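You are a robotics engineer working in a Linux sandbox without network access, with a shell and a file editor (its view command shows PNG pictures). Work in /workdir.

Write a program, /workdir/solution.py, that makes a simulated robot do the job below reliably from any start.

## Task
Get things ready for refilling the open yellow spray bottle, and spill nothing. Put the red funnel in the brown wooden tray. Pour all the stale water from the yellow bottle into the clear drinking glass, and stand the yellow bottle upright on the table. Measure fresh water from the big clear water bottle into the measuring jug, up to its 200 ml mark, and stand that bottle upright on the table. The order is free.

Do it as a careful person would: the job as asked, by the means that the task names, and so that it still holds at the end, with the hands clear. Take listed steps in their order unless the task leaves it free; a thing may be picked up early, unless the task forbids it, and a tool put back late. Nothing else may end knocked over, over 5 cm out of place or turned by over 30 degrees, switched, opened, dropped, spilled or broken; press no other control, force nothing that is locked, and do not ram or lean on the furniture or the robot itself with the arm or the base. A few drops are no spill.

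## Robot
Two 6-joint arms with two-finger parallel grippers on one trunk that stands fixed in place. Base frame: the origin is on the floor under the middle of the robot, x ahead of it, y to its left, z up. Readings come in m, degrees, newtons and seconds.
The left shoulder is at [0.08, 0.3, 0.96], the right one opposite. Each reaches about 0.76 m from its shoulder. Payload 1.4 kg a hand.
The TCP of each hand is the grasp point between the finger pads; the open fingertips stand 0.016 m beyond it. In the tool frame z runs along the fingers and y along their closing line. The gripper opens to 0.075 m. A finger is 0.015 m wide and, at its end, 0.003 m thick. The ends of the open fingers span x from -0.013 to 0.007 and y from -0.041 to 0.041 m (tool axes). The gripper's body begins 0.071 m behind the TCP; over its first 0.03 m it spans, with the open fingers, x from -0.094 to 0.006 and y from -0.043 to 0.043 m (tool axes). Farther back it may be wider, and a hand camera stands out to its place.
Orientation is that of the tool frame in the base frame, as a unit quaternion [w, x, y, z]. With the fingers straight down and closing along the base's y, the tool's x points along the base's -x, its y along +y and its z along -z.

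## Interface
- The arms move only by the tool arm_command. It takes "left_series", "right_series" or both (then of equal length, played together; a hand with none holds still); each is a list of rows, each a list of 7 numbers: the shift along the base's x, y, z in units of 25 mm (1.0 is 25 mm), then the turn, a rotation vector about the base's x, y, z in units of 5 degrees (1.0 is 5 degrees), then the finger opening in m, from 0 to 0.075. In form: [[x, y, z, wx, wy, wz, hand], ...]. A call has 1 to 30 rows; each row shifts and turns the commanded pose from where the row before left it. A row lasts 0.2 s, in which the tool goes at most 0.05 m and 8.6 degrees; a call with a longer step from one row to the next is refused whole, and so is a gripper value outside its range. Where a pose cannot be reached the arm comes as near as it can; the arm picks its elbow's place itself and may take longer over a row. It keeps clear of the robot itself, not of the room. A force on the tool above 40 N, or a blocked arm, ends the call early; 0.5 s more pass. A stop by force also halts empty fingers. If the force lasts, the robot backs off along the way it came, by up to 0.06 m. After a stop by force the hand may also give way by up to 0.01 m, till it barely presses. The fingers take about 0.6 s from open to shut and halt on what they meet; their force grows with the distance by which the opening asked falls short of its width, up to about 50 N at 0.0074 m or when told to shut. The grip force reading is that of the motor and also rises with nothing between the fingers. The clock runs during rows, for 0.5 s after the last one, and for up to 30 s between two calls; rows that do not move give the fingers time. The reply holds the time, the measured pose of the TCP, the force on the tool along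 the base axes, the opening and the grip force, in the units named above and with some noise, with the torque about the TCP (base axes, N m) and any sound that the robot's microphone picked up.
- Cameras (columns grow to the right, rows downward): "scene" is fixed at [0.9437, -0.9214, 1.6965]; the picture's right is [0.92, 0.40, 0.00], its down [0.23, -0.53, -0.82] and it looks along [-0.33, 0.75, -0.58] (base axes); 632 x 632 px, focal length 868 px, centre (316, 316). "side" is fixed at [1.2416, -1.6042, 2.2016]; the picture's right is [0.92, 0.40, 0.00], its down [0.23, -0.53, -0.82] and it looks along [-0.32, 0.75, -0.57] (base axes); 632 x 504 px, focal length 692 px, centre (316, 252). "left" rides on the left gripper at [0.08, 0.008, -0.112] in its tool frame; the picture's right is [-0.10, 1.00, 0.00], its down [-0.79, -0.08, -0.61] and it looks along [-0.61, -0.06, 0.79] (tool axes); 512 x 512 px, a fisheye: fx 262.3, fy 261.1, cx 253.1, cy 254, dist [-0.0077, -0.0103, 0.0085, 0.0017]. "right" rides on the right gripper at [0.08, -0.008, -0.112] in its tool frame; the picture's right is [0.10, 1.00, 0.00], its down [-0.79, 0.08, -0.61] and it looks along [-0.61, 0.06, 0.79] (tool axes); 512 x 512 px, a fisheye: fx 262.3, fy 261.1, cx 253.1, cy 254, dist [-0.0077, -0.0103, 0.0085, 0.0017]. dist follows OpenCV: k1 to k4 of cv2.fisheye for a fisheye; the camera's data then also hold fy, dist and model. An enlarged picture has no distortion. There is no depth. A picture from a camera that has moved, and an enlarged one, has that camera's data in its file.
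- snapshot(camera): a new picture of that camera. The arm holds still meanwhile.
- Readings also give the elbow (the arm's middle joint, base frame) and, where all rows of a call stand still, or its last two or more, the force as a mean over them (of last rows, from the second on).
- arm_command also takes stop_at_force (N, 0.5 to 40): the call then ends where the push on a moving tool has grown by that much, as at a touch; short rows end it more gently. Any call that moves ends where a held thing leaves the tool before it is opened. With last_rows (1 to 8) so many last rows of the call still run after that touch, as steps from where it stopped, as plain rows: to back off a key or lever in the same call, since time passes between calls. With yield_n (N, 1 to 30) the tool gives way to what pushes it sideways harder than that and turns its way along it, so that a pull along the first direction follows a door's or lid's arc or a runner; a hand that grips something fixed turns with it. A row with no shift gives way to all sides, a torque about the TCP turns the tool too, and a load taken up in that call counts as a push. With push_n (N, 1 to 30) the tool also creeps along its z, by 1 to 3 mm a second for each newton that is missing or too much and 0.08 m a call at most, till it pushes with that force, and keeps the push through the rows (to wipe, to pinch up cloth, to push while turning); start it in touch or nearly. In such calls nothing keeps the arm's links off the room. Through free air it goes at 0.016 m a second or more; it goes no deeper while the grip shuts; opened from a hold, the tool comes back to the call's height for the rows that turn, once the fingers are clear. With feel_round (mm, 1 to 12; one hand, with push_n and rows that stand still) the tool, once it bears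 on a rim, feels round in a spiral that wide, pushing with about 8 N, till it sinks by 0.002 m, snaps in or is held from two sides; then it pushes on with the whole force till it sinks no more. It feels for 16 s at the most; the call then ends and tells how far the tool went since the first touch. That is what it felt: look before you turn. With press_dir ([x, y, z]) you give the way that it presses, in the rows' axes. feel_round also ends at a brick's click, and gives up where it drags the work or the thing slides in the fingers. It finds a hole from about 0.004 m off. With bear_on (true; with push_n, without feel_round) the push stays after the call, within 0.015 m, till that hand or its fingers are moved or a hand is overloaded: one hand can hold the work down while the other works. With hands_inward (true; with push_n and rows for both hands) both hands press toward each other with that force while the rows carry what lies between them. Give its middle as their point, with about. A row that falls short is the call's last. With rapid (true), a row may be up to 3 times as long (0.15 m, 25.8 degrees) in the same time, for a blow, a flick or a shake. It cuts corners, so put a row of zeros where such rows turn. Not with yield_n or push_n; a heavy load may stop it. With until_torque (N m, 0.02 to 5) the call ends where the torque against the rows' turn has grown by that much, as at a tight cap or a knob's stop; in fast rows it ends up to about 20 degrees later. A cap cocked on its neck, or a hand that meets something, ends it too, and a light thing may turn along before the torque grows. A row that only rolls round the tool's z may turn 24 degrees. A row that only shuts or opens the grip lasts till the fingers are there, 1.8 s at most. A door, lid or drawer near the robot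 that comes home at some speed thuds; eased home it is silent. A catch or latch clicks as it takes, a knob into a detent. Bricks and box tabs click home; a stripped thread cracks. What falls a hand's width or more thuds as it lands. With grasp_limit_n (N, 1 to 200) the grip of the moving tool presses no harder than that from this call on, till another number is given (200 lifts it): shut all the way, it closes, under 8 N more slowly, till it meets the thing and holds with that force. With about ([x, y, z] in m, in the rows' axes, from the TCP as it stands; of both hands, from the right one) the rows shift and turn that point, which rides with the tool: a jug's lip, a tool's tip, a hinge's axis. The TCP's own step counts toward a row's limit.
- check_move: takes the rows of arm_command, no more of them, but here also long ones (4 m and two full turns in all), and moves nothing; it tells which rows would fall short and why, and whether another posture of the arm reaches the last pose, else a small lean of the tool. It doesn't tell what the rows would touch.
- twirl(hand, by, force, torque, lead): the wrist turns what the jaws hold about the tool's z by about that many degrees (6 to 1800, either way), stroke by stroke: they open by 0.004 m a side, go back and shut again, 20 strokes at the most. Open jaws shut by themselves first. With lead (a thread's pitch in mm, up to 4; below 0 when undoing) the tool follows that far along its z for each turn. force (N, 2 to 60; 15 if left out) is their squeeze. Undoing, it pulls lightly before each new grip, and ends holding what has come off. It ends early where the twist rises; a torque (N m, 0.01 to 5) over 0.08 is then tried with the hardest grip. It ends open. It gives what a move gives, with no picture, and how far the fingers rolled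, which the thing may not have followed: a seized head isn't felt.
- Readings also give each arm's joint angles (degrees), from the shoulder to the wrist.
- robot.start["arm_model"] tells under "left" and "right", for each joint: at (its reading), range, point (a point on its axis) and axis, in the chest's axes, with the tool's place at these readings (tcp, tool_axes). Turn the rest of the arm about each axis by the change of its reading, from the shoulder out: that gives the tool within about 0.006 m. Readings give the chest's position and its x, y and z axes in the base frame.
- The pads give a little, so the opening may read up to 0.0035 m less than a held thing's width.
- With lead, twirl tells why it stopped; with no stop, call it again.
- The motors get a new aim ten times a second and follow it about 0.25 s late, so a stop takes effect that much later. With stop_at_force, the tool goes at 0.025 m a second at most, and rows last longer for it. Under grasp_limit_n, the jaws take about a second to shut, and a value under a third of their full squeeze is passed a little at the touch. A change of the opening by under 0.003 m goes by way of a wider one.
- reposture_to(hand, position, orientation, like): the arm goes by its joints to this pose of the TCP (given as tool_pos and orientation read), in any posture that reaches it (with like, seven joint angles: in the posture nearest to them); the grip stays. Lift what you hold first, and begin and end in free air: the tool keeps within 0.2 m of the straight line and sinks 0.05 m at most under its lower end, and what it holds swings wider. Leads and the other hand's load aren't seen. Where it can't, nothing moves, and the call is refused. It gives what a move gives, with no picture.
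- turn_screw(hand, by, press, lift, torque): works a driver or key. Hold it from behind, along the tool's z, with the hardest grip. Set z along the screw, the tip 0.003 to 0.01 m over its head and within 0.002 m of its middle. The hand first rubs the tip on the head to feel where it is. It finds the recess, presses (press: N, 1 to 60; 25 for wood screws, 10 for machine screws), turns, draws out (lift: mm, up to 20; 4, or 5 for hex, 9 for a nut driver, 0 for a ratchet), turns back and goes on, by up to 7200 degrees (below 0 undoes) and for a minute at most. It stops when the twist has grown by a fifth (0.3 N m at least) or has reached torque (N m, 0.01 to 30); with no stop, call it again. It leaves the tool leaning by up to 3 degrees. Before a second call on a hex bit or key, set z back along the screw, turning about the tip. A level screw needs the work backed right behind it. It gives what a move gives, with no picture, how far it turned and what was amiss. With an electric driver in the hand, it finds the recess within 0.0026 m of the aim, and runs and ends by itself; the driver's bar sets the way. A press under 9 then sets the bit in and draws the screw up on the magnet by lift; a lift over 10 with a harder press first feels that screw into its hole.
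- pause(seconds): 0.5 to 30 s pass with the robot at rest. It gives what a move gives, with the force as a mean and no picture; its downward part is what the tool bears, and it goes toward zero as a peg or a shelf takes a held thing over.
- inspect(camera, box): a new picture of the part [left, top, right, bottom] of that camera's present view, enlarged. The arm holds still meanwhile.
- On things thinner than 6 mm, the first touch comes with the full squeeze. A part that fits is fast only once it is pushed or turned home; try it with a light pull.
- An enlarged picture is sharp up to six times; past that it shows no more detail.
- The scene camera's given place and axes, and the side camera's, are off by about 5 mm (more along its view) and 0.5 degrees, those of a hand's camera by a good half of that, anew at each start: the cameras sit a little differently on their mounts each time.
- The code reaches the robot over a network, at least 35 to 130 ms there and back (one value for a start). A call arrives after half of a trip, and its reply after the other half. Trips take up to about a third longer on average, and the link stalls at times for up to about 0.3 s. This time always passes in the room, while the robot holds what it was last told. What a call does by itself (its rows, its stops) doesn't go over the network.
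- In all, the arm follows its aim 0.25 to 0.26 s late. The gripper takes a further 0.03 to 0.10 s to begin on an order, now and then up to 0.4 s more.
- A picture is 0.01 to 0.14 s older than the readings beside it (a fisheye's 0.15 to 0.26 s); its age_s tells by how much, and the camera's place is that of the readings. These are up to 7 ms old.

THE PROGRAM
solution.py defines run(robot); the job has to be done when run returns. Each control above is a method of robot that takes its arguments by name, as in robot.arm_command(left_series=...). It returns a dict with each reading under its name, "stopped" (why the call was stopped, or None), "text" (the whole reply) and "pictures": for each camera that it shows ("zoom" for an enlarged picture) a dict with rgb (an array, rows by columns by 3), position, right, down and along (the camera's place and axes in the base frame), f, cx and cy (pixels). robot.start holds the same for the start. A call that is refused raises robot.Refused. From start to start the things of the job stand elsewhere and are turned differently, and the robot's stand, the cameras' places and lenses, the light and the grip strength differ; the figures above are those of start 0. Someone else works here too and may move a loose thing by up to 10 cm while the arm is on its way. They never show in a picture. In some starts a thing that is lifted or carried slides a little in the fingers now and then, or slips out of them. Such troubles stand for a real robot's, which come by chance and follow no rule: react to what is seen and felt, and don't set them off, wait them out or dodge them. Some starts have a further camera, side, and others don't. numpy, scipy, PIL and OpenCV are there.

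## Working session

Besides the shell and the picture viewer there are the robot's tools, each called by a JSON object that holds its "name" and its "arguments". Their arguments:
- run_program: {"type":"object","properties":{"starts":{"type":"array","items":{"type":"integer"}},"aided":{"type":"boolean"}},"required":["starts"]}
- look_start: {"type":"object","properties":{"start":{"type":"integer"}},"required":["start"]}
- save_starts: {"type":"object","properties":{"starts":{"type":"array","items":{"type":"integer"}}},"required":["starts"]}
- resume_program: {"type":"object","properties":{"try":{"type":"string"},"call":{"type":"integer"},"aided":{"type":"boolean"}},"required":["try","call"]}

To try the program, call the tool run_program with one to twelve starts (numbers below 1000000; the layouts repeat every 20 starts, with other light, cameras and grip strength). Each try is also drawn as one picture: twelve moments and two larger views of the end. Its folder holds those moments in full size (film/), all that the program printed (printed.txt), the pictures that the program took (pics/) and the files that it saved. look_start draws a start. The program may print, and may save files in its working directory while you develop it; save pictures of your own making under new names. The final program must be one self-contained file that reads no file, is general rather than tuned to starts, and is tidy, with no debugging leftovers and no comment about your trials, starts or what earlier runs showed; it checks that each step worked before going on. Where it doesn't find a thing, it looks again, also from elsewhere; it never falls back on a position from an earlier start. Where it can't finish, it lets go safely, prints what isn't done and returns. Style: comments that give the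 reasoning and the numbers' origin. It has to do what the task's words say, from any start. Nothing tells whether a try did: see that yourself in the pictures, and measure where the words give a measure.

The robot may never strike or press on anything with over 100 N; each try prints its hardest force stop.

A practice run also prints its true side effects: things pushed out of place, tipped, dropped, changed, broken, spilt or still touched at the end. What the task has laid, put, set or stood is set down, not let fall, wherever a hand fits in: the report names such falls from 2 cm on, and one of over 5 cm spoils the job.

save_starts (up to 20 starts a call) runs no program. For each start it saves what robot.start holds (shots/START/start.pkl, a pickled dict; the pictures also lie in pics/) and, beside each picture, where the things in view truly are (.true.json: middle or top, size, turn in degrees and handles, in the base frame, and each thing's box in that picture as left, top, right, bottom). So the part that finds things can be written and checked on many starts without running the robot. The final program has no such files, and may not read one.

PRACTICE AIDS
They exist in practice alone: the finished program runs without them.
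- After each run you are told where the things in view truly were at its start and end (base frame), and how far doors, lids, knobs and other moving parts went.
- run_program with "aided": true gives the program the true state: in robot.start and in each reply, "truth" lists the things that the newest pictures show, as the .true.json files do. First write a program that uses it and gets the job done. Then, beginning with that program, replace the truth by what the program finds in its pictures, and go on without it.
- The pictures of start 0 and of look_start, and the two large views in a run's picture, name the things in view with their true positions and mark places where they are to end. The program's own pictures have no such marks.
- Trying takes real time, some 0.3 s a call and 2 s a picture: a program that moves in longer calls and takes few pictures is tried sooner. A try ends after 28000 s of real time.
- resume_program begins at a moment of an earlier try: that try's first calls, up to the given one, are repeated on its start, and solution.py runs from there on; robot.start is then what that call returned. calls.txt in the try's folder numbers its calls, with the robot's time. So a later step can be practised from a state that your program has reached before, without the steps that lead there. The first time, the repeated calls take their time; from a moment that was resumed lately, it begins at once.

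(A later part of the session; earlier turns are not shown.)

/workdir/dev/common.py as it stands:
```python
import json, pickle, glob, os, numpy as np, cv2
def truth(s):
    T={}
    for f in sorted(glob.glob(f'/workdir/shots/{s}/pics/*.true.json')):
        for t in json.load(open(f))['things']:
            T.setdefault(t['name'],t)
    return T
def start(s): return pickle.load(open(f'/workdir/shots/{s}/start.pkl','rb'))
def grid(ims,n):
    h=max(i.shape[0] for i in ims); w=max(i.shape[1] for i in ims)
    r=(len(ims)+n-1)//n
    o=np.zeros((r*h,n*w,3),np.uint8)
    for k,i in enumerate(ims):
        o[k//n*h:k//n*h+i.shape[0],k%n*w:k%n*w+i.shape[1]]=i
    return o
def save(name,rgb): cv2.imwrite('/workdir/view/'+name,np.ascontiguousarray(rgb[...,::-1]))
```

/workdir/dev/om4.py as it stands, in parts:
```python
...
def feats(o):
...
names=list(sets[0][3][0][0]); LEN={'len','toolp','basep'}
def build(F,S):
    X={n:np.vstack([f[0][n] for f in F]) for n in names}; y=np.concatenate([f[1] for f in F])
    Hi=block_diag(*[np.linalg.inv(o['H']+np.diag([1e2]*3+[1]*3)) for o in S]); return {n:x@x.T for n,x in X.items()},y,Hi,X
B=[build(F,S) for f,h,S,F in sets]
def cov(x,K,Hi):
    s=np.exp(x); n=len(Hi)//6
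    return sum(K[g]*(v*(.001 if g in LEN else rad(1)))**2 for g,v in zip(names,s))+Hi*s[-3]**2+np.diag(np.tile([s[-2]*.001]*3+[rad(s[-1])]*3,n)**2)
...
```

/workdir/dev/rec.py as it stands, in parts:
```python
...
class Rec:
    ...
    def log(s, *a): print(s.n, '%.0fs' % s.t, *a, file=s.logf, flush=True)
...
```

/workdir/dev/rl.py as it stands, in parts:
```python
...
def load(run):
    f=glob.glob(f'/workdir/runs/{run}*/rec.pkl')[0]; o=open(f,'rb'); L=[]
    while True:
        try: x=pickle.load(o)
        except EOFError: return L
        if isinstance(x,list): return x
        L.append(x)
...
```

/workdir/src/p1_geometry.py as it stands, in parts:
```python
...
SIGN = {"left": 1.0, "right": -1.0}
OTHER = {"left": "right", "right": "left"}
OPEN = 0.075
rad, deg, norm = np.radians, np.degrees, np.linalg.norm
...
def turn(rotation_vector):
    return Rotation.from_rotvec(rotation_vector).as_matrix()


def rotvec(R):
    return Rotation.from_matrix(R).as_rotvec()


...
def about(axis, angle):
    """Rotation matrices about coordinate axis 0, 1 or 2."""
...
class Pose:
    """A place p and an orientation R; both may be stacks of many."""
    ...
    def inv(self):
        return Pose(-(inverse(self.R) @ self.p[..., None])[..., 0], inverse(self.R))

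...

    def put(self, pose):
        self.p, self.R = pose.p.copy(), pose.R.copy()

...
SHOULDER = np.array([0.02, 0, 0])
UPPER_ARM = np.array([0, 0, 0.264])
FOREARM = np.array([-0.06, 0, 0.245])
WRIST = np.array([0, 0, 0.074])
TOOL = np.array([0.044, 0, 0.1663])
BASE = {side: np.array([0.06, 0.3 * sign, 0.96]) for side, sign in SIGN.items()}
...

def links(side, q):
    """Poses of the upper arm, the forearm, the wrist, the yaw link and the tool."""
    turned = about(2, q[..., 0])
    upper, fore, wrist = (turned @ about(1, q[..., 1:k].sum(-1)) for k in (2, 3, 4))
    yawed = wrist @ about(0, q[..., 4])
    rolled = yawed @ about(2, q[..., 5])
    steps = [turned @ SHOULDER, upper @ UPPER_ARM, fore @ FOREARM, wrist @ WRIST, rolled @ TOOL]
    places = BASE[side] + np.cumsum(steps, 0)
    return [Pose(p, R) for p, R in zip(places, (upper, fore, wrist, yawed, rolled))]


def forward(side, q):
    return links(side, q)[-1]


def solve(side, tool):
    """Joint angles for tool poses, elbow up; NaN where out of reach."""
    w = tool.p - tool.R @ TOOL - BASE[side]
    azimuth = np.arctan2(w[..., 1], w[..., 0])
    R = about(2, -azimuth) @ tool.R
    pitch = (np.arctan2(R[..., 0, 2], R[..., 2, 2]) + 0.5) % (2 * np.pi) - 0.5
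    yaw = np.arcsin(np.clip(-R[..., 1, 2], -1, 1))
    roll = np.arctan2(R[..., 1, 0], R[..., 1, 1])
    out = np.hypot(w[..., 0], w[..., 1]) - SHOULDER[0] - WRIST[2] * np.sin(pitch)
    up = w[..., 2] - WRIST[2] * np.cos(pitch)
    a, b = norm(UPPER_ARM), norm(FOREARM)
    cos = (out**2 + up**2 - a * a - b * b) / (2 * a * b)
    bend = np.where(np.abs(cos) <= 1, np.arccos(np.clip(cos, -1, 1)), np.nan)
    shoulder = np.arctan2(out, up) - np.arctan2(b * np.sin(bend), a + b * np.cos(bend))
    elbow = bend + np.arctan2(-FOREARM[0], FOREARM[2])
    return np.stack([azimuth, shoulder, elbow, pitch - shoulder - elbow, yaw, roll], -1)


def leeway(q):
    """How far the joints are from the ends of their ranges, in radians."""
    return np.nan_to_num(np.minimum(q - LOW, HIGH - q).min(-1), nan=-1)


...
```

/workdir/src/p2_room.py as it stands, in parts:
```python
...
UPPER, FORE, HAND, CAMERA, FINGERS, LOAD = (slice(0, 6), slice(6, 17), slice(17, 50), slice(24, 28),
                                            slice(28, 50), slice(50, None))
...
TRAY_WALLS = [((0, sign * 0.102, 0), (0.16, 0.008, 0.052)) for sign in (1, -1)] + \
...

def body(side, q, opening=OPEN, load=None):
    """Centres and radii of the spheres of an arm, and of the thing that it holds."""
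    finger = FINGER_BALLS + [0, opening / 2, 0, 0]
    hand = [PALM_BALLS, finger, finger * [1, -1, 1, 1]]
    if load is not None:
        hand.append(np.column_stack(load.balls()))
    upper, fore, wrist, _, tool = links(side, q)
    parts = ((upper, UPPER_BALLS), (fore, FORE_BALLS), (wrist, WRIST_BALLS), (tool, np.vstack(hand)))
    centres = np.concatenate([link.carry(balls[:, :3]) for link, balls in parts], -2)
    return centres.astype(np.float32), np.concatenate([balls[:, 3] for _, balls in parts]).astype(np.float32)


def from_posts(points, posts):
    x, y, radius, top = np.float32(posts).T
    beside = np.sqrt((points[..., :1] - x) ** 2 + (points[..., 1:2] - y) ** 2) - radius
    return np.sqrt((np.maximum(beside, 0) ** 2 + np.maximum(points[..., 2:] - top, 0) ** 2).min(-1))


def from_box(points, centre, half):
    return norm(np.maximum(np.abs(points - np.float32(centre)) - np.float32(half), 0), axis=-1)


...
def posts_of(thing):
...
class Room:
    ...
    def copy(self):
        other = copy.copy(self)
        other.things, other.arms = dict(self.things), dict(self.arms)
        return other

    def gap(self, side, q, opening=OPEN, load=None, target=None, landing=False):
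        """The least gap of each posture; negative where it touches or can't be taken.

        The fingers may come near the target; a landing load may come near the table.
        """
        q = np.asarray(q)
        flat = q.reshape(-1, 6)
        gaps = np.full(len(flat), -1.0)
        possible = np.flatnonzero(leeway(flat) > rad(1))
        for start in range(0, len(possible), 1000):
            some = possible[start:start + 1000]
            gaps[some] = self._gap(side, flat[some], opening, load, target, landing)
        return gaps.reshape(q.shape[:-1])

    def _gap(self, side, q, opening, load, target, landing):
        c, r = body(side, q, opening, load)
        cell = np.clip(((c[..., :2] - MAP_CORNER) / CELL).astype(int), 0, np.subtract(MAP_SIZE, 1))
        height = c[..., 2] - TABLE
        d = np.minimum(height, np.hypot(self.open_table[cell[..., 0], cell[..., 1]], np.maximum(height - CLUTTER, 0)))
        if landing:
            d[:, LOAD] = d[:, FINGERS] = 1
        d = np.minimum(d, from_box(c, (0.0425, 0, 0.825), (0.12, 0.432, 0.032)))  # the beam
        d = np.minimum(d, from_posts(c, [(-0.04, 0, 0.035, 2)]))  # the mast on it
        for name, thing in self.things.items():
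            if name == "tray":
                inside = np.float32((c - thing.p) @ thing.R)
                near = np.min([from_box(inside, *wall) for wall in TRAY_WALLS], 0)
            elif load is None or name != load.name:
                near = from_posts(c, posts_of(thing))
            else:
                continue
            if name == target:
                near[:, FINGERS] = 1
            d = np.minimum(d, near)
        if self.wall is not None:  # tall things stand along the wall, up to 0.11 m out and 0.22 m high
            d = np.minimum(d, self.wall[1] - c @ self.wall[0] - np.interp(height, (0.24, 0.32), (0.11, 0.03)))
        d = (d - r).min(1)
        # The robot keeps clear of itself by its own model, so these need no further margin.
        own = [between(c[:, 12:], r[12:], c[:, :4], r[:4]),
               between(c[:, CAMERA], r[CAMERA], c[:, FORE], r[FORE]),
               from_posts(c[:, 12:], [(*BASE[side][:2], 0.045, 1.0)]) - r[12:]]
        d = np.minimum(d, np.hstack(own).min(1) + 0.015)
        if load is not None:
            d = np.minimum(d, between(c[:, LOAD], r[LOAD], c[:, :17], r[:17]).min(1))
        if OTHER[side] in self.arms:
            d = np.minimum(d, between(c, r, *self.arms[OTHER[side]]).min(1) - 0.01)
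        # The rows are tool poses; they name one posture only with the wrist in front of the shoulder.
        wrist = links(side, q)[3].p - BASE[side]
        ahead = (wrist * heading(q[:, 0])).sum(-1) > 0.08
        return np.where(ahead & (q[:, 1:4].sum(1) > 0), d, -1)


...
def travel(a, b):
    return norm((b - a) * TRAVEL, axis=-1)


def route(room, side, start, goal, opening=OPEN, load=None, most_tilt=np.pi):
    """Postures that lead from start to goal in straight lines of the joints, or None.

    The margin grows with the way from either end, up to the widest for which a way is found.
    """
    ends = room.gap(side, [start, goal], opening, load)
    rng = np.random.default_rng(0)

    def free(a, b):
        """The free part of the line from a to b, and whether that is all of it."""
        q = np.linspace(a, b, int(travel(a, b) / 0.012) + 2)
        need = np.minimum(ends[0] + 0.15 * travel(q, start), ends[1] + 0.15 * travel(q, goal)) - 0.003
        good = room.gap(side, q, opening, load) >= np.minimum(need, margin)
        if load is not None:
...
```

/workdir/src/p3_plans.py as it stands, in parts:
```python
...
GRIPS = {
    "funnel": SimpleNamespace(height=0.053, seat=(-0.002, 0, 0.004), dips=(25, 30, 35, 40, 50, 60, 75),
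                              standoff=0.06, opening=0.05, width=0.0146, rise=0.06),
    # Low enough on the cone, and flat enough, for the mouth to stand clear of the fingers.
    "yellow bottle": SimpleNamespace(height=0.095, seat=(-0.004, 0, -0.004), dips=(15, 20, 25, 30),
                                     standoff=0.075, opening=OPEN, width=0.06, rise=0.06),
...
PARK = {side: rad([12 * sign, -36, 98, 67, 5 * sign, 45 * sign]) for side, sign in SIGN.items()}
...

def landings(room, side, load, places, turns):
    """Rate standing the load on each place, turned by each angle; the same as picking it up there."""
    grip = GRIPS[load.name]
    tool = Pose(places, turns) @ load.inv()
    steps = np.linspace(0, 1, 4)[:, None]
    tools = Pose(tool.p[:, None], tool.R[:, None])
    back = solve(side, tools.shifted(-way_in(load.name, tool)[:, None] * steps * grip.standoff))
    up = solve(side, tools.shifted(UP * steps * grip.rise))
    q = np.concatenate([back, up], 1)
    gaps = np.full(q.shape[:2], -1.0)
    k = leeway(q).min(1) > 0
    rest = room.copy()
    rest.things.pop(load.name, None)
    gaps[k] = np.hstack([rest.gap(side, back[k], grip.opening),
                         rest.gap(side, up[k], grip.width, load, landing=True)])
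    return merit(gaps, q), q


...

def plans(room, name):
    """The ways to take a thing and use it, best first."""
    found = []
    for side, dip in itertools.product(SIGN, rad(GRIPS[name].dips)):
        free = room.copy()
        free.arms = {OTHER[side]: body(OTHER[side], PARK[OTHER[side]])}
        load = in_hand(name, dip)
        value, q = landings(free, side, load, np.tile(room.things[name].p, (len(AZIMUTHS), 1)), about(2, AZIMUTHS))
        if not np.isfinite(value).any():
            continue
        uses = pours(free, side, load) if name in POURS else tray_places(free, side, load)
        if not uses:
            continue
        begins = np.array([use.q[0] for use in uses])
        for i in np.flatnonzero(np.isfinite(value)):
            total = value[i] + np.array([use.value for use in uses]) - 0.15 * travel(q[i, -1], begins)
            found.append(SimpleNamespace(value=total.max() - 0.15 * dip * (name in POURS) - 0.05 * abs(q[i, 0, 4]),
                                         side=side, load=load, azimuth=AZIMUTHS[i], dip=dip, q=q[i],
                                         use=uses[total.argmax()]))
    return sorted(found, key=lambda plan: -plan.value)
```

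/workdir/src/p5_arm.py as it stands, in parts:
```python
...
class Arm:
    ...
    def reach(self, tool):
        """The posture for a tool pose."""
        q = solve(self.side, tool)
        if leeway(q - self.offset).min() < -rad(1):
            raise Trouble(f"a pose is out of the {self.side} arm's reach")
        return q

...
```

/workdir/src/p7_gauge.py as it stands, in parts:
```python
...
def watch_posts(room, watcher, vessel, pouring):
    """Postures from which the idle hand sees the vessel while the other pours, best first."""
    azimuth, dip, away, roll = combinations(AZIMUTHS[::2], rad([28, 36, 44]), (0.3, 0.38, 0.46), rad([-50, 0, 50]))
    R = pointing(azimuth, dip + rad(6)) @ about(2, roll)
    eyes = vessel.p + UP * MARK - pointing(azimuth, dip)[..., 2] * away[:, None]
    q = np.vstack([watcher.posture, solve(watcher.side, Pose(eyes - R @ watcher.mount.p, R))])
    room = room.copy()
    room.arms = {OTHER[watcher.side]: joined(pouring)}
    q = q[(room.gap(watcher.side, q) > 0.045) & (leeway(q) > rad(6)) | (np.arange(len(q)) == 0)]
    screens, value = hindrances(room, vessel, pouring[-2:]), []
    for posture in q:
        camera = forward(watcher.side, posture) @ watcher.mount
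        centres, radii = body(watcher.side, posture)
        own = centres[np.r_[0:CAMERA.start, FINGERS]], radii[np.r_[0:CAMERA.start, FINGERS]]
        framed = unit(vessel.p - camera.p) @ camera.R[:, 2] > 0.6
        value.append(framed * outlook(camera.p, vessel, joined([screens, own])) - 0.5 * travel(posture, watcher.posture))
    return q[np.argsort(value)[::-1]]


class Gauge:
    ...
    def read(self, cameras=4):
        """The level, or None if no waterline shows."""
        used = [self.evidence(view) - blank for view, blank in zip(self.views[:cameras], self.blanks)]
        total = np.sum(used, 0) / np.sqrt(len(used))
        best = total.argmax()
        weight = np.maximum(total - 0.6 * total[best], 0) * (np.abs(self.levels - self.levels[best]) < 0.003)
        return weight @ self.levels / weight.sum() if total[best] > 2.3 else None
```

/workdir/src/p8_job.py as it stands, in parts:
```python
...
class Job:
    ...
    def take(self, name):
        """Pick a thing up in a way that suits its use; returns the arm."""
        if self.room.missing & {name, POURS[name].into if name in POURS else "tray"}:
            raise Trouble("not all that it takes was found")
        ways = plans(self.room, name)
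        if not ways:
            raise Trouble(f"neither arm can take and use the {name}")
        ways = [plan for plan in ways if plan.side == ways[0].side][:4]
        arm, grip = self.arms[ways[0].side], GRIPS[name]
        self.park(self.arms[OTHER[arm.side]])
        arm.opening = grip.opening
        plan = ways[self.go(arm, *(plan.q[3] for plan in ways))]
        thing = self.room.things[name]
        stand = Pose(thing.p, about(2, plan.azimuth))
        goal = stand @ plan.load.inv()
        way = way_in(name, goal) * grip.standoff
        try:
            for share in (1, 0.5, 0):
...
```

```bash
cd /workdir; cut -c1-170 runs/010_start1/log.txt | grep -v '  hand ' | head -150; cat runs/010_start1/printed.txt; cat dev/lib.py
```

```text
0 0s == prepare  wall 0
6 12s      search fun 2  new 0.70 [-231.   72.    0.]
6 12s      search yel 2  new 0.74 [ 13. 327.   0.]
6 12s      search big 2  new 0.75 [ -85. -120.    0.]
6 12s      search jug 2  new 0.72 [29. 99.  0.]
6 12s      search gla 2  new 0.72 [-217.  182.    0.]
6 12s      search tra 2  new 0.73 [228. 109.   0.]
18 12s    err {'fun': [1, 0, 0], 'yel': [0, -1, 0], 'big': [0, 0, 0], 'jug': [0, 1, 0], 'gla': [0, 0, 0], 'tra': [0, 0, 0]} 
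18 12s == take funnel wall 51
18 12s    way l 2 goal [-51  19 112  53 -30 -97] gap 44
47 54s    taken left 0.0152
52 54s      load 0.86 d [1.5 0.5 0.5] tilt 0.7 > 1.3 w 0.0152
52 54s == put l fun wall 115
52 54s    way l 4 goal [-4 62 45 22  8  7] gap 32
74 70s      load 0.74 d [ 1.3 -1.8 -0. ] tilt 20.0 > 20.0 w 0.0152
84 82s      lowered: foot 23.1 tilt 20.5
97 93s    err {'yel': [0, -1, 0], 'big': [0, 0, 0], 'jug': [0, 1, 0], 'gla': [0, 0, 0], 'tra': [0, 0, 0], 'fun': [0, 0, 0]} 
97 93s == take yellow bottle wall 204
97 93s    way l 4 goal [  6  22 144 -51  -1  -1] gap 28
134 127s    taken left 0.0611
138 127s      load 0.74 d [-1.3 -1.6 -1.8] tilt 1.6 > 2.6 w 0.0611
138 127s == pour l yel wall 274
138 127s    way l 3 goal [-13   6 112  62  -2 100] gap 46
156 143s      load 0.83 d [-0.2 -0.9  0.8] tilt 66.1 > 66.9 w 0.0611
156 143s    way r 2 goal [-15 -38  99  67  -9 -46] gap 73
166 151s      load 0.79 d [ 0.5  0.1 -0.6] tilt 82.6 > 82.6 w 0.0611
172 154s    gauge ['right', 'scene', 'side']
172 154s == empty l yel wall 345
185 176s      level 29.3 mm 198 ml tilt 129.9
188 179s      level 29.3 mm 198 ml tilt 129.9
193 187s == put l yel wall 445
193 187s    way l 3 goal [  6  22 121 -27  -1   0] gap 51
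207 200s      load 0.72 d [-0.3 -0.2 -0.4] tilt 3.0 > 3.0 w 0.0606
216 210s      lowered: foot -4.4 tilt 0.7
227 220s    err {'big': [0, 0, 0], 'jug': [0, 1, 0], 'gla': [0, 0, 0], 'tra': [0, 0, 0], 'fun': [0, 0, 0], 'yel': [0, 5, 0]} 
227 220s == take big bottle wall 508
227 220s    way l 7 goal [-43  24 141 -75   2   0] gap 28
284 273s    taken left 0.0617
289 273s      load 0.49 d [ 0.   2.1 -5.8] tilt 1.0 > 0.8 w 0.0617
289 273s == pour l big wall 612
289 273s    way l 4 goal [-31  25 120 -48 -11 -56] gap 60
301 281s      load 0.65 d [2.8 0.1 1.2] tilt 52.8 > 52.0 w 0.0617
301 281s    way r 2 goal [-14 -38  99  67  -8 -45] gap 73
311 290s      load 0.61 d [1.8 1.9 3. ] tilt 82.4 > 83.6 w 0.0617
320 296s    gauge ['right', 'side', 'scene']
320 296s == trickle l big wall 666
323 298s      level None tilt 85.6
326 300s      level None tilt 85.6
329 302s      level None tilt 86.5
332 304s      level None tilt 86.5
335 306s      level None tilt 86.9
338 307s      level None tilt 87.4
341 309s      level None tilt 88.0
344 311s      level None tilt 88.7
347 313s      level None tilt 88.7
350 315s      level None tilt 89.4
353 317s      level None tilt 89.4
356 319s      level None tilt 90.3
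359 321s      level None tilt 91.0
362 323s      level None tilt 91.5
365 325s      level 12.1 mm 70 ml tilt 91.5
368 326s      level 12.1 mm 70 ml tilt 92.2
371 327s      level 14.3 mm 86 ml tilt 92.6
374 329s      level 17.1 mm 106 ml tilt 93.1
377 330s      level 19.8 mm 126 ml tilt 94.1
380 331s      level 23.7 mm 155 ml tilt 94.1
383 332s      level 25.9 mm 173 ml tilt 94.1
388 337s      level 28.1 mm 189 ml tilt 87.0
388 337s == trickle l big wall 1243
391 340s      level 31.2 mm 213 ml tilt 93.2
396 345s      level 29.7 mm 201 ml tilt 86.0
396 345s    amount 201
399 349s == put l big wall 1334
399 349s    way l 3 goal [-43  24 116 -46   2   2] gap 50
408 355s      load 0.50 d [1.3 2.4 1.1] tilt 1.1 > 3.1 w 0.0615
417 366s      lowered: foot 1.8 tilt 0.7
431 379s    err {'jug': [0, 1, 0], 'gla': [0, 0, 0], 'tra': [0, 0, 0], 'fun': [0, 0, 0], 'yel': [0, 5, 0], 'big': [0, -1, 0]} 
431 379s == clear_hands  wall 1414
431 379s    way l 4 goal [ 12 -36  98  67   5  45] gap 72
458 398s end wall 1461 cpu 50
Done: putting the funnel in the tray.
Done: emptying the yellow bottle into the glass and standing it up.
Done: measuring 200 ml into the jug and standing the big bottle up.
# loads the parts of the program into one namespace
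import glob as _g
for _f in sorted(_g.glob('/workdir/src/p[0-9]_*.py')): exec(compile(open(_f).read(),_f,'exec'))
from common import *
np.set_printoptions(precision=3,suppress=True,linewidth=200)
NAMES={'funnel':'funnel','yellow bottle':'yellow spray bottle','glass':'tumbler','jug':'measuring jug','big bottle':'big water bottle','tray':'tray'}
def true_things(T):
    if isinstance(T,list): T={t['name']:t for t in T}
    o={}
    for k,n in NAMES.items():
        if n in T:
            t=T[n]; c=np.array(t.get('centre',t.get('top'))); R=about(2,np.radians(t['yaw']))
            z=t.get('foot_top_z',[.75])[0]
            o[k]=Thing(k,np.array([c[0],c[1],z])-R[:,0]*{'jug':.0135,'funnel':.0055}.get(k,0),R)
    return o
def true_room(T):
    if isinstance(T,list): T={t['name']:t for t in T}
    room=Room(); room.things=true_things(T); t=room.things['tray']; n=t.R[:,1]*np.sign(t.R[0,1]); room.wall=(n,n@t.p+.19)
    X,Y=np.meshgrid((np.arange(MAP_SIZE[0])+.5)*CELL+MAP_CORNER[0],(np.arange(MAP_SIZE[1])+.5)*CELL+MAP_CORNER[1],indexing='ij')
    for k,r in (('sponge',.055),('teaspoon',.05),('hand mirror',.08)):
        if k in T: c=T[k].get('centre',T[k].get('top')); room.open_table=np.minimum(room.open_table,np.maximum(np.hypot(X-c[0],Y-c[1])-r,0)).astype(np.float32)
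    return room
def read_joints(r,side):
    a=np.radians(r[side+'_joint angles']); s=-SIGN[side]
    return np.array([s*a[0],a[1],a[3],a[4],s*(a[5]-np.pi/2),s*a[6]])
def screens_for(r,own=None):
    C=[];R=[]
    for h in SIGN:
        c,rr=body(h,read_joints(r,h),r[h+'_gripper_width'])
        if h==own: k=np.r_[12:24,28:len(rr)]; c,rr=c[k],rr[k]
        C.append(c);R.append(rr)
    return np.vstack(C),np.concatenate(R)
def overlay(v,things,im=None,pr=None,r=1):
    im=v.lens['rgb'].copy() if im is None else im; pr=pr or v.project
    for t in things:
        P,N,K=t.contour(v.camera.p); k=v.sees(P)
        for u,kk in zip(pr(P[k]),K[k]):
            if np.abs(u).max()<5000: cv2.circle(im,tuple(u.round().astype(int)),r,(255,0,255) if kk else (0,255,0),-1)
    return im
def crop(v,P,half,size=500):
    eye=v.camera.p; a=unit(P-eye); r=unit(np.cross(a,UP)); d=np.cross(a,r); f=size/2/half*np.linalg.norm(P-eye)
    g=(np.arange(size)-size/2)/f; X=eye+a+g[None,:,None]*r+g[:,None,None]*d; u=v.project(X).astype(np.float32)
    def pr(Q): D=(Q-eye)@np.array([r,d,a]).T; return D[...,:2]/D[...,2:]*f+size/2
    return cv2.remap(v.lens['rgb'],u[...,0],u[...,1],cv2.INTER_CUBIC),pr
```

```bash
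cd /workdir/dev; export OMP_NUM_THREADS=1; python - <<'E'
from rl import *
L=load('010_start1')
print(L[0]['reply']['text'][:3000])
for t in L[0]['reply']['truth']: print(t)
print(L[0]['reply']['arm_model']['left'])
E
```

```text
time: 0.0
left_tool_pos: [0.3982, 0.3005, 0.8858]
left_orientation: [0.002, 0.0, 1.0, -0.003]
left_ft_force: [0.3, 0.6, -0.4]
left_wrist_torque: [-0.02, -0.04, 0.01]
left_gripper_width: 0.075
left_gripper_force: 0.1
left_joint angles: [-0.3, 26.7, 0.0, 93.1, 59.9, 89.6, -0.3]
left_elbow: [0.1991, 0.3011, 1.196]
right_tool_pos: [0.3975, -0.2999, 0.8845]
right_orientation: [0.001, -0.002, 1.0, 0.003]
right_ft_force: [0.4, 0.0, 0.0]
right_wrist_torque: [0.03, 0.0, -0.04]
right_gripper_width: 0.075
right_gripper_force: 0.0
right_joint angles: [-0.1, 26.8, 0.0, 93.3, 59.8, 89.7, -0.3]
right_elbow: [0.199, -0.2999, 1.1962]
chest position: [0.0001, -0.0001, 0.9599]
chest axes: [[1.0, 0.0, 0.0], [0.0, 1.0, 0.0], [0.0, 0.0, 1.0]]
{'name': 'funnel', 'centre': [0.324, 0.103, 0.782], 'size': [0.091, 0.08, 0.064], 'yaw': 10.0, 'tilt': 0, 'foot_top_z': [0.75, 0.813]}
{'name': 'tray', 'top': [0.78, 0.14, 0.759], 'size': [0.288, 0.188], 'yaw': -90.0}
{'name': 'yellow spray bottle', 'centre': [0.564, 0.36, 0.827], 'size': [0.082, 0.082, 0.154], 'yaw': 10.0, 'tilt': 0, 'foot_top_z': [0.75, 0.904]}
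{'name': 'tumbler', 'centre': [0.333, 0.213, 0.796], 'size': [0.08, 0.078, 0.092], 'yaw': -99.0, 'tilt': 0, 'foot_top_z': [0.75, 0.842]}
{'name': 'pine table', 'top': [0.628, 0.35, 0.75], 'size': [1.26, 0.68], 'yaw': -90.0}
{'name': 'big water bottle', 'centre': [0.465, -0.09, 0.908], 'size': [0.078, 0.078, 0.316], 'yaw': -143.0, 'tilt': 0, 'foot_top_z': [0.75, 1.065]}
{'name': 'measuring jug', 'centre': [0.58, 0.115, 0.822], 'size': [0.173, 0.12, 0.145], 'yaw': -90.0, 'tilt': 0, 'foot_top_z': [0.75, 0.895], 'handles': [[0.58, 0.035, 0.83]]}
{'name': 'paper towel', 'centre': [0.679, -0.249, 0.757], 'corners': [[0.785, -0.228, 0.756], [0.592, -0.184, 0.754], [0.571, -0.275, 0.754], [0.764, -0.319, 0.757]], 'top_z': 0.761, 'own_corners': [[0.592, -0.184, 0.754], [0.591, -0.186, 0.755], [0.785, -0.229, 0.757], [0.785, -0.228, 0.756]], 'lies_open': 0.54}
{'name': 'paper towel', 'centre': [0.678, -0.247, 0.755], 'corners': [[0.784, -0.226, 0.755], [0.591, -0.183, 0.752], [0.571, -0.274, 0.75], [0.764, -0.317, 0.754]], 'top_z': 0.756, 'own_corners': [[0.591, -0.183, 0.752], [0.591, -0.183, 0.753], [0.784, -0.226, 0.755], [0.784, -0.226, 0.755]], 'lies_open': 0.54}
{'name': 'paper towel', 'centre': [0.686, -0.233, 0.751], 'corners': [[0.77, -0.211, 0.75], [0.626, -0.171, 0.75], [0.601, -0.261, 0.75], [0.745, -0.301, 0.75]], 'top_z': 0.751, 'own_corners': [[0.626, -0.171, 0.75], [0.626, -0.171, 0.751], [0.77, -0.211, 0.751], [0.77, -0.211, 0.75]], 'lies_open': 0.54}
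{'name': 'paper towel', 'centre': [0.687, -0.235, 0.752], 'corners': [[0.772, -0.213, 0.751], [0.625, -0.173, 0.752], [0.601, -0.263, 0.751], [0.748, -0.302, 0.751]], 'top_z': 0.752, 'own_corners': [[0.625, -0.173, 0.752], [0.625, -0.174, 0.752], [0.772, -0.213, 0.752], [0.772, -0.213, 0.751]], 'lies_open': 0.55}
{'name': 'paper towel', 'centre': [0.692, -0.246, 0.754], 'corners': [[0.79, -0.227, 0.753], [0.618, -0.18, 0.754], [0.594, -0.27, 0.752], [0.765, -0.317, 0.752]], 'top_z': 0.755, 'own_corners': [[0.618, -0.18, 0.754], [0.618, -0.18, 0.755], [0.79, -0.227, 0.754], [0.79, -0.227, 0.753]], 'lies_open': 0.54}
{'name': 'paper towel', 'centre': [0.694, -0.244, 0.753], 'corners': [[0.792, -0.229, 0.75], [0.622, -0.175, 0.753], [0.594, -0.264, 0.752], [0.763, -0.318, 0.75]], 'top_z': 0.754, 'own_corners': [[0.622, -0.175, 0.753], [0.622, -0.175, 0.753], [0.792, -0.23, 0.751], [0.792, -0.229, 0.75]], 'lies_open': 0.54}
{'name': 'sponge', 'centre': [0.61, 0.55, 0.766], 'corners': [[0.649, 0.512, 0.753], [0.63, 0.6, 0.753], [0.571, 0.588, 0.753], [0.59, 0.5, 0.779]], 'top_z': 0.782}
{'name': 'wooden tray', 'centre': [0.78, 0.14, 0.781], 'size': [0.32, 0.22, 0.062], 'yaw': -90.0, 'tilt': 0, 'foot_top_z': [0.75, 0.812], 'handles': [[0.78, 0.294, 0.806], [0.78, -0.015, 0.806]]}
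{'name': 'teaspoon', 'centre': [0.605, 0.69, 0.757], 'size': [0.14, 0.029, 0.014], 'yaw': -82.0, 'tilt': 0, 'foot_top_z': [0.75, 0.764], 'handles': [[0.602, 0.709, 0.757]]}
{'at': [-0.27, 26.68, 0.0, 93.11, 59.9, 89.6, -0.3], 'range': [[-148.0, 173.0], [-88.0, 118.0], [0.0, 0.0], [2.0, 175.0], [-88.0, 88.0], [2.0, 178.0], [-118.0, 118.0]], 'point': [[0.06, 0.3, -0.0409], [0.08, 0.3001, 0.0], [0.08, 0.3001, 0.0], [0.1986, 0.3006, 0.2359], [0.441, 0.3018, 0.1662], [0.4809, 0.302, 0.0924], [0.4416, 0.3016, 0.0569]], 'axis': [[0.0, 0.0, -1.0], [-0.0048, 1.0, 0.0], [0.0, 0.0, 0.0], [-0.0048, 1.0, 0.0], [-0.0048, 1.0, 0.0], [1.0, 0.0048, 0.0053], [-0.0054, 0.007, 1.0]], 'slides': [False, False, False, False, False, False, False], 'tcp': [0.3983, 0.3007, -0.0743], 'tool_axes': [[-1.0, 0.0005, -0.0054], [0.0005, 1.0, -0.007], [0.0054, -0.007, -1.0]]}
```

```bash
cd /workdir/dev; export OMP_NUM_THREADS=1; cat > om5.py <<'E'
from om4 import *
sig=dict(off_wr=2.5,basep=10,baser=1.0,grav=.17,load=.22,twist=.2,len=.4,sgn=.16,off_big=.1)
x=np.log([sig.get(n,.01) for n in names]+[1.7,.4,.05])
for (f,h,S,F),(K,y,Hi,X) in zip(sets,B):
    w=np.linalg.solve(cov(x,K,Hi),y); th={g:X[g].T@w*(v*(.001 if g in LEN else rad(1)))**2 for g,v in zip(names,np.exp(x))}
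    out=[]
    for q in (rad([0,26.6,93,60,0,0]),PARK[h],rad([0,22,144,-60,0,0]),rad([0,50,70,20,0,0]),rad([-40,20,110,50,-30,-90])):
        G,_,_=feats(dict(S[0],q=q,mp=np.zeros(3),load=None)); e=sum(G[g]@th[g] for g in names); out.append('%s %s'%((e[:3]*1000).round().astype(int),deg(e[3:])))
    print(f[6:-4],h,len(S),'wr',deg(th['off_wr']),'bp',th['basep']*1000,'br',deg(th['baser']));print('     ',' | '.join(out))
E
python om5.py
```

```text
005 left 17 wr [-1.5  0.4  1.6] bp [-7.5 -0.2 -1. ] br [-0.1 -0.5 -0.1]
      [0 1 0] [-0.5 -1.7 -1.5] | [-6  2  5] [ 1.  -1.5 -1.2] | [-5  3  5] [ 1.4 -1.2 -0.5] | [-3  1  3] [ 0.7 -1.1 -1.4] | [-4 -4  0] [-0.9 -0.4 -1.1]
005 right 12 wr [1.1 1.3 0.8] bp [ 4.9 -0.6 -4.1] br [ 0.  -1.   0.5]
      [-1 -1  1] [-1.4  0.8 -0.5] | [-5 -1 -5] [ 0.1  0.5 -1.3] | [ 1  0 -5] [ 0.4  1.  -1.2] | [-1  2 -3] [-0.5  1.2 -1.2] | [ 0  2 -2] [-0.1  1.4 -0.5]
010_start0 left 16 wr [-2.8 -0.4 -7.3] bp [-45.4  -7.5  16.2] br [-0.1 -1.3  2.8]
      [-13  -2   6] [ 2.1 -6.2  6. ] | [-27 -10  34] [ 0.5 -5.1  5.5] | [-29 -23  30] [-5.2 -5.  -1.5] | [-23   5  19] [-3.9 -5.2  6.4] | [ -8 -21  14] [-2.3 -9.   2.6]
010_start0 right 17 wr [ 1.4 -0.3 -0.2] bp [ 5.1 -1.3 -5.9] br [ 0.1 -1.3  0.1]
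      [ 0  0 -1] [0.5 0.6 0.2] | [-4  1 -7] [0.8 0.3 0.6] | [ 1  0 -6] [0.1 0.9 0.4] | [-1  0 -4] [0.3 1.1 0.3] | [ 2  5 -3] [ 1.8 -0.1  0.2]
010_start1 left 25 wr [2.2 2.2 2. ] bp [ 7.1  0.6 -5.8] br [ 0.  -0.9  0.4]
      [-1  0 -1] [-2.3  1.5 -1.5] | [-2 -2 -9] [-0.7  1.4 -2.4] | [  2   2 -10] [ 1.   1.9 -1.9] | [-2  2 -6] [-0.5  2.  -2.4] | [-2  7 -4] [ 0.8  3.2 -1.2]
010_start2 left 20 wr [ 0.3 -2.4  1.9] bp [-2.6 -2.9 -5. ] br [-0.3 -1.2 -0.7]
      [-1  0  1] [ 1.9 -0.7 -2.6] | [-9  3  1] [ 2.4 -0.4 -0.2] | [-2  0 -1] [ 2.2 -0.3  1.2] | [-3 -2  0] [ 2.6 -0.2 -0.6] | [-1 -3  2] [ 2.2 -1.3 -2.5]
010_start2 right 4 wr [3.2 0.8 1.2] bp [10.5  0.2 -7.1] br [-0.2 -0.6  0.1]
      [-1 -1  0] [-0.8  2.5 -1.2] | [ -5   2 -14] [ 1.2  2.8 -1.3] | [  5  -1 -16] [ 0.9  3.1 -1.1] | [-1 -1 -8] [ 0.1  3.  -1.4] | [ 0  7 -3] [ 1.7  2.7 -1. ]
```

```bash
cd /workdir/dev; export OMP_NUM_THREADS=1; cat > om6.py <<'E'
import om4
from om4 import *
HOME=rad([0,26.6,93,60,0,0])
def feats2(o):
    G,y,Jq=feats(o); G0,_,_=feats(dict(o,q=HOME,mp=np.zeros(3),load=None,dirn=np.zeros(6)))
    out={g:G[g]-(np.vstack([G0[g][:3],0*G0[g][3:]]) if g!='basep' else 0) for g in G}
    for j in range(3): out['off%d'%j]=out['off_big'][:,j:j+1]
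    del out['off_big'],out['h2'],out['toolp']
    return out,y,Jq
sets=[(f,h,S,[feats2(o) for o in S]) for f,h,S,F in sets]
om4.names[:]=list(sets[0][3][0][0]); om4.B[:]=[build(F,S) for f,h,S,F in sets]
if __name__=='__main__':
    r=minimize(nll,np.r_[np.zeros(len(names))-.5,1,0,-1.5],method='L-BFGS-B',bounds=[(-5,3)]*(len(names)+3),options=dict(maxiter=60)); print(r.fun,{n:round(float(v),2) for n,v in zip(names+['k','fp','fr'],np.exp(r.x))})
    for (f,h,S,F),(K,y,Hi,X) in zip(sets,B):
        w=np.linalg.solve(cov(r.x,K,Hi),y); print(f[6:-4],h,len(S),*['| %s %s'%(g,X[g].T@w*(v*(.001 if g in LEN else rad(1)))**2/(.001 if g in LEN else rad(1))) for g,v in zip(names,np.exp(r.x)) if v>(1.5 if g in LEN else .25)])
E
time python om6.py; time python om4.py | head -1
```

```text
-3346.2617615379745 {'off_wr': 1.6, 'grav': 0.18, 'load': 0.22, 'gain': 0.01, 'h1': 0.01, 'twist': 0.02, 'len': 0.2, 'toolr': 0.01, 'baser': 0.57, 'basep': 0.69, 'worldr': 0.01, 'dirn': 0.06, 'sgn': 0.22, 'off0': 0.01, 'off1': 0.39, 'off2': 0.01, 'k': 1.69, 'fp': 0.62, 'fr': 0.02}
005 left 17 | off_wr [-1.4  0.4  1.6] | baser [-0.  -0.6  0.1] | off1 [0.]
005 right 12 | off_wr [0.8 1.5 0.7] | baser [ 0.2 -0.8  0.3] | off1 [-0.2]
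010_start0 left 16 | off_wr [-6.6 -0.7 -4.8] | baser [ 1.5 -1.6  1.5] | off1 [3.5]
010_start0 right 17 | off_wr [ 1.2 -0.4 -0.1] | baser [ 0.1 -1.3  0. ] | off1 [0.]
010_start1 left 25 | off_wr [2.  2.1 2. ] | baser [-0.2 -1.3  0.5] | off1 [0.6]
010_start2 left 20 | off_wr [ 0.1 -2.3  1.9] | baser [-0.4 -1.4 -0.6] | off1 [0.6]
010_start2 right 4 | off_wr [3.3 0.8 1.2] | baser [-0.  -0.5  0. ] | off1 [-0.3]
-3299.882268753399 {'off_big': 0.06, 'off_wr': 1.9, 'grav': 0.17, 'load': 0.25, 'gain': 0.01, 'h1': 0.02, 'h2': 0.07, 'twist': 0.21, 'len': 0.43, 'toolr': 0.01, 'toolp': 0.09, 'baser': 0.59, 'basep': 5.7, 'worldr': 0.01, 'dirn': 0.05, 'sgn': 0.16, 'k': 1.71, 'fp': 0.43, 'fr': 0.01}
real	0m2.819s
user	0m2.732s
sys	0m0.072s

real	0m1.913s
user	0m1.887s
sys	0m0.028s
```

```bash
cd /workdir; cp -r src bak_src_0730; python - <<'E'
import re
def sub(path, pairs):
    s=open(path).read()
    for a,b in pairs:
        assert s.count(a)>=1,(path,a)
        s=s.replace(a,b)
    open(path,'w').write(s)
s=open('src/p1_geometry.py').read()
i,j=s.index('def links(side, q):'),s.index('def leeway(q):')
s=s[:i]+'''class Chain:
    """The kinematics of an arm. A posture is what its six motors read.

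    errors holds what is wrong with the model: the zeros of the six joints, and a shift and a turn of the base.
    """

    def __init__(self, side, errors=np.zeros(12)):
        self.side, self.errors = side, errors

    @property
    def base(self):
        return Pose(BASE[self.side] + self.errors[6:9], turn(self.errors[9:]))

    def links(self, posture):
        """Poses of the upper arm, the forearm, the wrist, the yaw link and the tool."""
        q, base = posture + self.errors[:6], self.base
        turned = base.R @ about(2, q[..., 0])
        upper, fore, wrist = (turned @ about(1, q[..., 1:k].sum(-1)) for k in (2, 3, 4))
        yawed = wrist @ about(0, q[..., 4])
        rolled = yawed @ about(2, q[..., 5])
        steps = [turned @ SHOULDER, upper @ UPPER_ARM, fore @ FOREARM, wrist @ WRIST, rolled @ TOOL]
        return [Pose(p, R) for p, R in zip(base.p + np.cumsum(steps, 0), (upper, fore, wrist, yawed, rolled))]

    def forward(self, posture):
        return self.links(posture)[-1]

    def solve(self, tool):
        """Postures for tool poses, elbow up; NaN where out of reach."""
        tool = self.base.inv() @ tool
        w = tool.p - tool.R @ TOOL
        azimuth = np.arctan2(w[..., 1], w[..., 0])
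        R = about(2, -azimuth) @ tool.R
        pitch = (np.arctan2(R[..., 0, 2], R[..., 2, 2]) + 0.5) % (2 * np.pi) - 0.5
        yaw = np.arcsin(np.clip(-R[..., 1, 2], -1, 1))
        roll = np.arctan2(R[..., 1, 0], R[..., 1, 1])
        out = np.hypot(w[..., 0], w[..., 1]) - SHOULDER[0] - WRIST[2] * np.sin(pitch)
        up = w[..., 2] - WRIST[2] * np.cos(pitch)
        a, b = norm(UPPER_ARM), norm(FOREARM)
        cos = (out**2 + up**2 - a * a - b * b) / (2 * a * b)
        bend = np.where(np.abs(cos) <= 1, np.arccos(np.clip(cos, -1, 1)), np.nan)
        shoulder = np.arctan2(out, up) - np.arctan2(b * np.sin(bend), a + b * np.cos(bend))
        elbow = bend + np.arctan2(-FOREARM[0], FOREARM[2])
        return np.stack([azimuth, shoulder, elbow, pitch - shoulder - elbow, yaw, roll], -1) - self.errors[:6]

    def slopes(self, posture, part):
        """How a part that rides on the tool shifts and turns with each of the errors."""
        pose = self.forward(posture) @ part
        return np.transpose([pose.step_to(Chain(self.side, self.errors + small).forward(posture) @ part) / 1e-5
                             for small in 1e-5 * np.eye(12)])


'''+s[j:]
open('src/p1_geometry.py','w').write(s)
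sub('src/p1_geometry.py',[('''    def put(self, pose):
        self.p''','''    def step_to(self, other):
        """The nudge that leads to the other pose."""
        return np.r_[other.p - self.p, rotvec(other.R @ self.R.T)]

    def put(self, pose):
        self.p''')])
sub('src/p2_room.py',[('def body(side, q,','def body(arm, q,'),('= links(side, q)\n','= arm.links(q)\n'),('def gap(self, side, q, opening=OPEN, load=None, target=None, landing=False)','def gap(self, arm, q, opening=OPEN, load=None, landing=False)'),
 ('The fingers may come near the target; a landing load may come near the table.','A landing load and the fingers that hold it may come near the table.'),
 ('self._gap(side, flat[some], opening, load, target, landing)','self._gap(arm, flat[some], opening, load, landing)'),('def _gap(self, side, q, opening, load, target, landing)','def _gap(self, arm, q, opening, load, landing)'),('body(side, q, opening, load)','body(arm, q, opening, load)'),
 ('''                near = np.min([from_box(inside, *wall) for wall in TRAY_WALLS], 0)
''','''                d = np.minimum(d, np.min([from_box(inside, *wall) for wall in TRAY_WALLS], 0))
'''),('''                near = from_posts(c, posts_of(thing))
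            else:
                continue
            if name == target:
                near[:, FINGERS] = 1
            d = np.minimum(d, near)
''','''                d = np.minimum(d, from_posts(c, posts_of(thing)))
'''),('*BASE[side][:2]','*BASE[arm.side][:2]'),('OTHER[side]','OTHER[arm.side]'),('links(side, q)[3].p - BASE[side]','arm.links(q)[3].p - arm.base.p'),
 ('def route(room, side,','def route(room, arm,'),('room.gap(side,','room.gap(arm,'),('forward(side, q)','arm.forward(q)')])
sub('src/p3_plans.py',[('(room, side, load','(room, arm, load'),('(free, side, load','(free, arm, load'),('solve(side, ','arm.solve('),('.gap(side,','.gap(arm,'),('def plans(room, name)','def plans(room, arms, name)'),
 ('for side, dip in itertools.product(SIGN, rad(GRIPS[name].dips)):\n        free = room.copy()\n        free.arms = {OTHER[side]: body(OTHER[side], PARK[OTHER[side]])}','for arm, dip in itertools.product(arms.values(), rad(GRIPS[name].dips)):\n        free = room.copy()\n        free.arms = {side: body(each, PARK[side]) for side, each in arms.items()}'),('side=side, load=load','arm=arm, load=load')])
sub('src/p7_gauge.py',[('solve(watcher.side, ','watcher.solve('),('room.gap(watcher.side,','room.gap(watcher,'),('forward(watcher.side, ','watcher.forward('),('body(watcher.side,','body(watcher,')])
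E
grep -n "side" src/p3_plans.py src/p2_room.py src/p7_gauge.py
```

```text
src/p3_plans.py:28:PARK = {side: rad([12 * sign, -36, 98, 67, 5 * sign, 45 * sign]) for side, sign in SIGN.items()}
src/p3_plans.py:129:        free.arms = {side: body(each, PARK[side]) for side, each in arms.items()}
src/p2_room.py:54:    beside = np.sqrt((points[..., :1] - x) ** 2 + (points[..., 1:2] - y) ** 2) - radius
src/p2_room.py:55:    return np.sqrt((np.maximum(beside, 0) ** 2 + np.maximum(points[..., 2:] - top, 0) ** 2).min(-1))
src/p2_room.py:130:                inside = np.float32((c - thing.p) @ thing.R)
src/p2_room.py:131:                d = np.minimum(d, np.min([from_box(inside, *wall) for wall in TRAY_WALLS], 0))
src/p2_room.py:140:               from_posts(c[:, 12:], [(*BASE[arm.side][:2], 0.045, 1.0)]) - r[12:]]
src/p2_room.py:144:        if OTHER[arm.side] in self.arms:
src/p2_room.py:145:            d = np.minimum(d, between(c, r, *self.arms[OTHER[arm.side]]).min(1) - 0.01)
src/p7_gauge.py:18:    """Points on the inner wall at each level: the side nearer the eye, then the far side."""
src/p7_gauge.py:42:    room.arms = {OTHER[watcher.side]: joined(pouring)}
```

```bash
cd /workdir/dev; export OMP_NUM_THREADS=1; cat >> lib.py <<'E'
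def links(side,q): return Chain(side).links(q)
def forward(side,q): return Chain(side).forward(q)
def solve(side,t): return Chain(side).solve(t)
E
cat > ek1.py <<'E'
from rl import *
from scipy.optimize import minimize
np.set_printoptions(precision=2,suppress=True,linewidth=200)
HOME=rad([0,26.6,93,60,0,0]); sets=[]
for f in sorted(glob.glob('sight_*.pkl')):
    O=pickle.load(open(f,'rb'))
    for h in SIGN:
        S=[o for o in O if o['side']==h and o['score']>1.1 and not('010_start0' in f and h=='left')]
        if len(S)<4: continue
        c=Chain(h); m=Pose(S[0]['mp'],S[0]['mR'])
        sets.append((c.slopes(HOME,Pose((0,0,0)))[:3],[(o['q'],o['load'],c.slopes(o['q'],m),(c.forward(o['q'])@m).step_to(Pose(o['p'],o['R'])),np.linalg.inv(o['H']+np.diag([1e2]*3+[1]*3)),c.slopes(o['q'],Pose((0,0,0)))[:3]) for o in S]))
def nll(x,show=False):
    s=np.exp(x); t=0
    for J0,S in sets:
        P=np.diag(np.r_[rad([.3,.7,.3,3,3,3]),[.03]*3,rad([.8,1.3,.8])]**2); P=P-P@J0.T@np.linalg.solve(J0@P@J0.T+.003**2*np.eye(3),J0@P); e=np.zeros(12); q0,l0=HOME,None; out=[]
        for q,l,J,y,Hi,Jt in S:
            Q=np.diag(np.r_[rad(s[[0,1,1,2,2,2]]),np.zeros(6)]**2); P=P+Q*(travel(q,q0)+s[3]*(l!=l0)); q0,l0=q,l
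            C=J@P@J.T+Hi*s[4]**2+np.diag(np.r_[[s[5]*.001]*3,[1e-4]*3]**2); r=y-J@e; Lc=np.linalg.cholesky(C); z=np.linalg.solve(Lc,r); t+=np.log(np.diag(Lc)).sum()+2.5*np.log1p(z**2/4).sum()
            K=P@J.T@np.linalg.inv(C); sd=np.sqrt(np.trace(Jt@P@Jt.T)); e=e+K@r; P=P-K@J@P; out.append('%.0f(%.0f>%.0f)'%(norm(Jt@K@r)*1000,sd*1000,1000*np.sqrt(np.trace(Jt@P@Jt.T))))
        if show: print(*out)
    return t
r=minimize(nll,np.log([.3,.3,.3,.3,1.7,.5]),method='L-BFGS-B',bounds=[(-5,3)]*6); print(r.fun,np.exp(r.x)); nll(r.x,True)
E
python ek1.py
```

```text
-3042.080114359245 [0.26 0.12 0.07 0.03 1.68 0.2 ]
1(5>2) 4(10>3) 5(3>1) 1(1>1) 0(1>1) 1(1>1) 3(2>1) 0(1>1) 0(1>1) 0(1>1) 0(1>1) 0(1>1) 0(1>1) 1(1>1) 0(1>1) 4(2>1) 1(1>1)
2(5>2) 7(10>3) 3(3>1) 0(1>1) 1(1>1) 1(1>1) 0(1>1) 7(3>1) 3(3>2) 2(3>1) 2(1>1) 1(1>1)
2(5>2) 8(10>3) 5(5>1) 1(1>1) 1(1>1) 2(1>1) 3(2>1) 1(1>1) 1(2>1) 1(1>1) 3(2>1) 4(2>1) 2(2>1) 2(1>1) 1(1>1) 1(1>1) 1(1>1)
1(5>1) 11(10>2) 2(3>1) 0(1>1) 1(1>1) 0(1>1) 1(1>1) 4(4>1) 0(2>1) 3(2>1) 2(1>1) 1(1>1) 1(1>1) 1(1>1) 1(2>1) 1(1>1) 1(1>1) 1(2>1) 1(1>1) 0(1>1) 1(1>1) 5(2>1) 1(1>1) 2(2>1) 1(1>1)
1(5>1) 9(10>2) 4(3>1) 1(1>1) 0(1>1) 0(1>1) 2(1>1) 7(3>1) 2(2>1) 1(1>1) 1(1>1) 1(1>1) 0(1>1) 1(1>1) 0(1>1) 1(2>1) 0(1>1) 2(2>1) 1(1>1) 1(2>1)
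1(5>2) 16(10>3) 4(3>1) 2(2>1)
```

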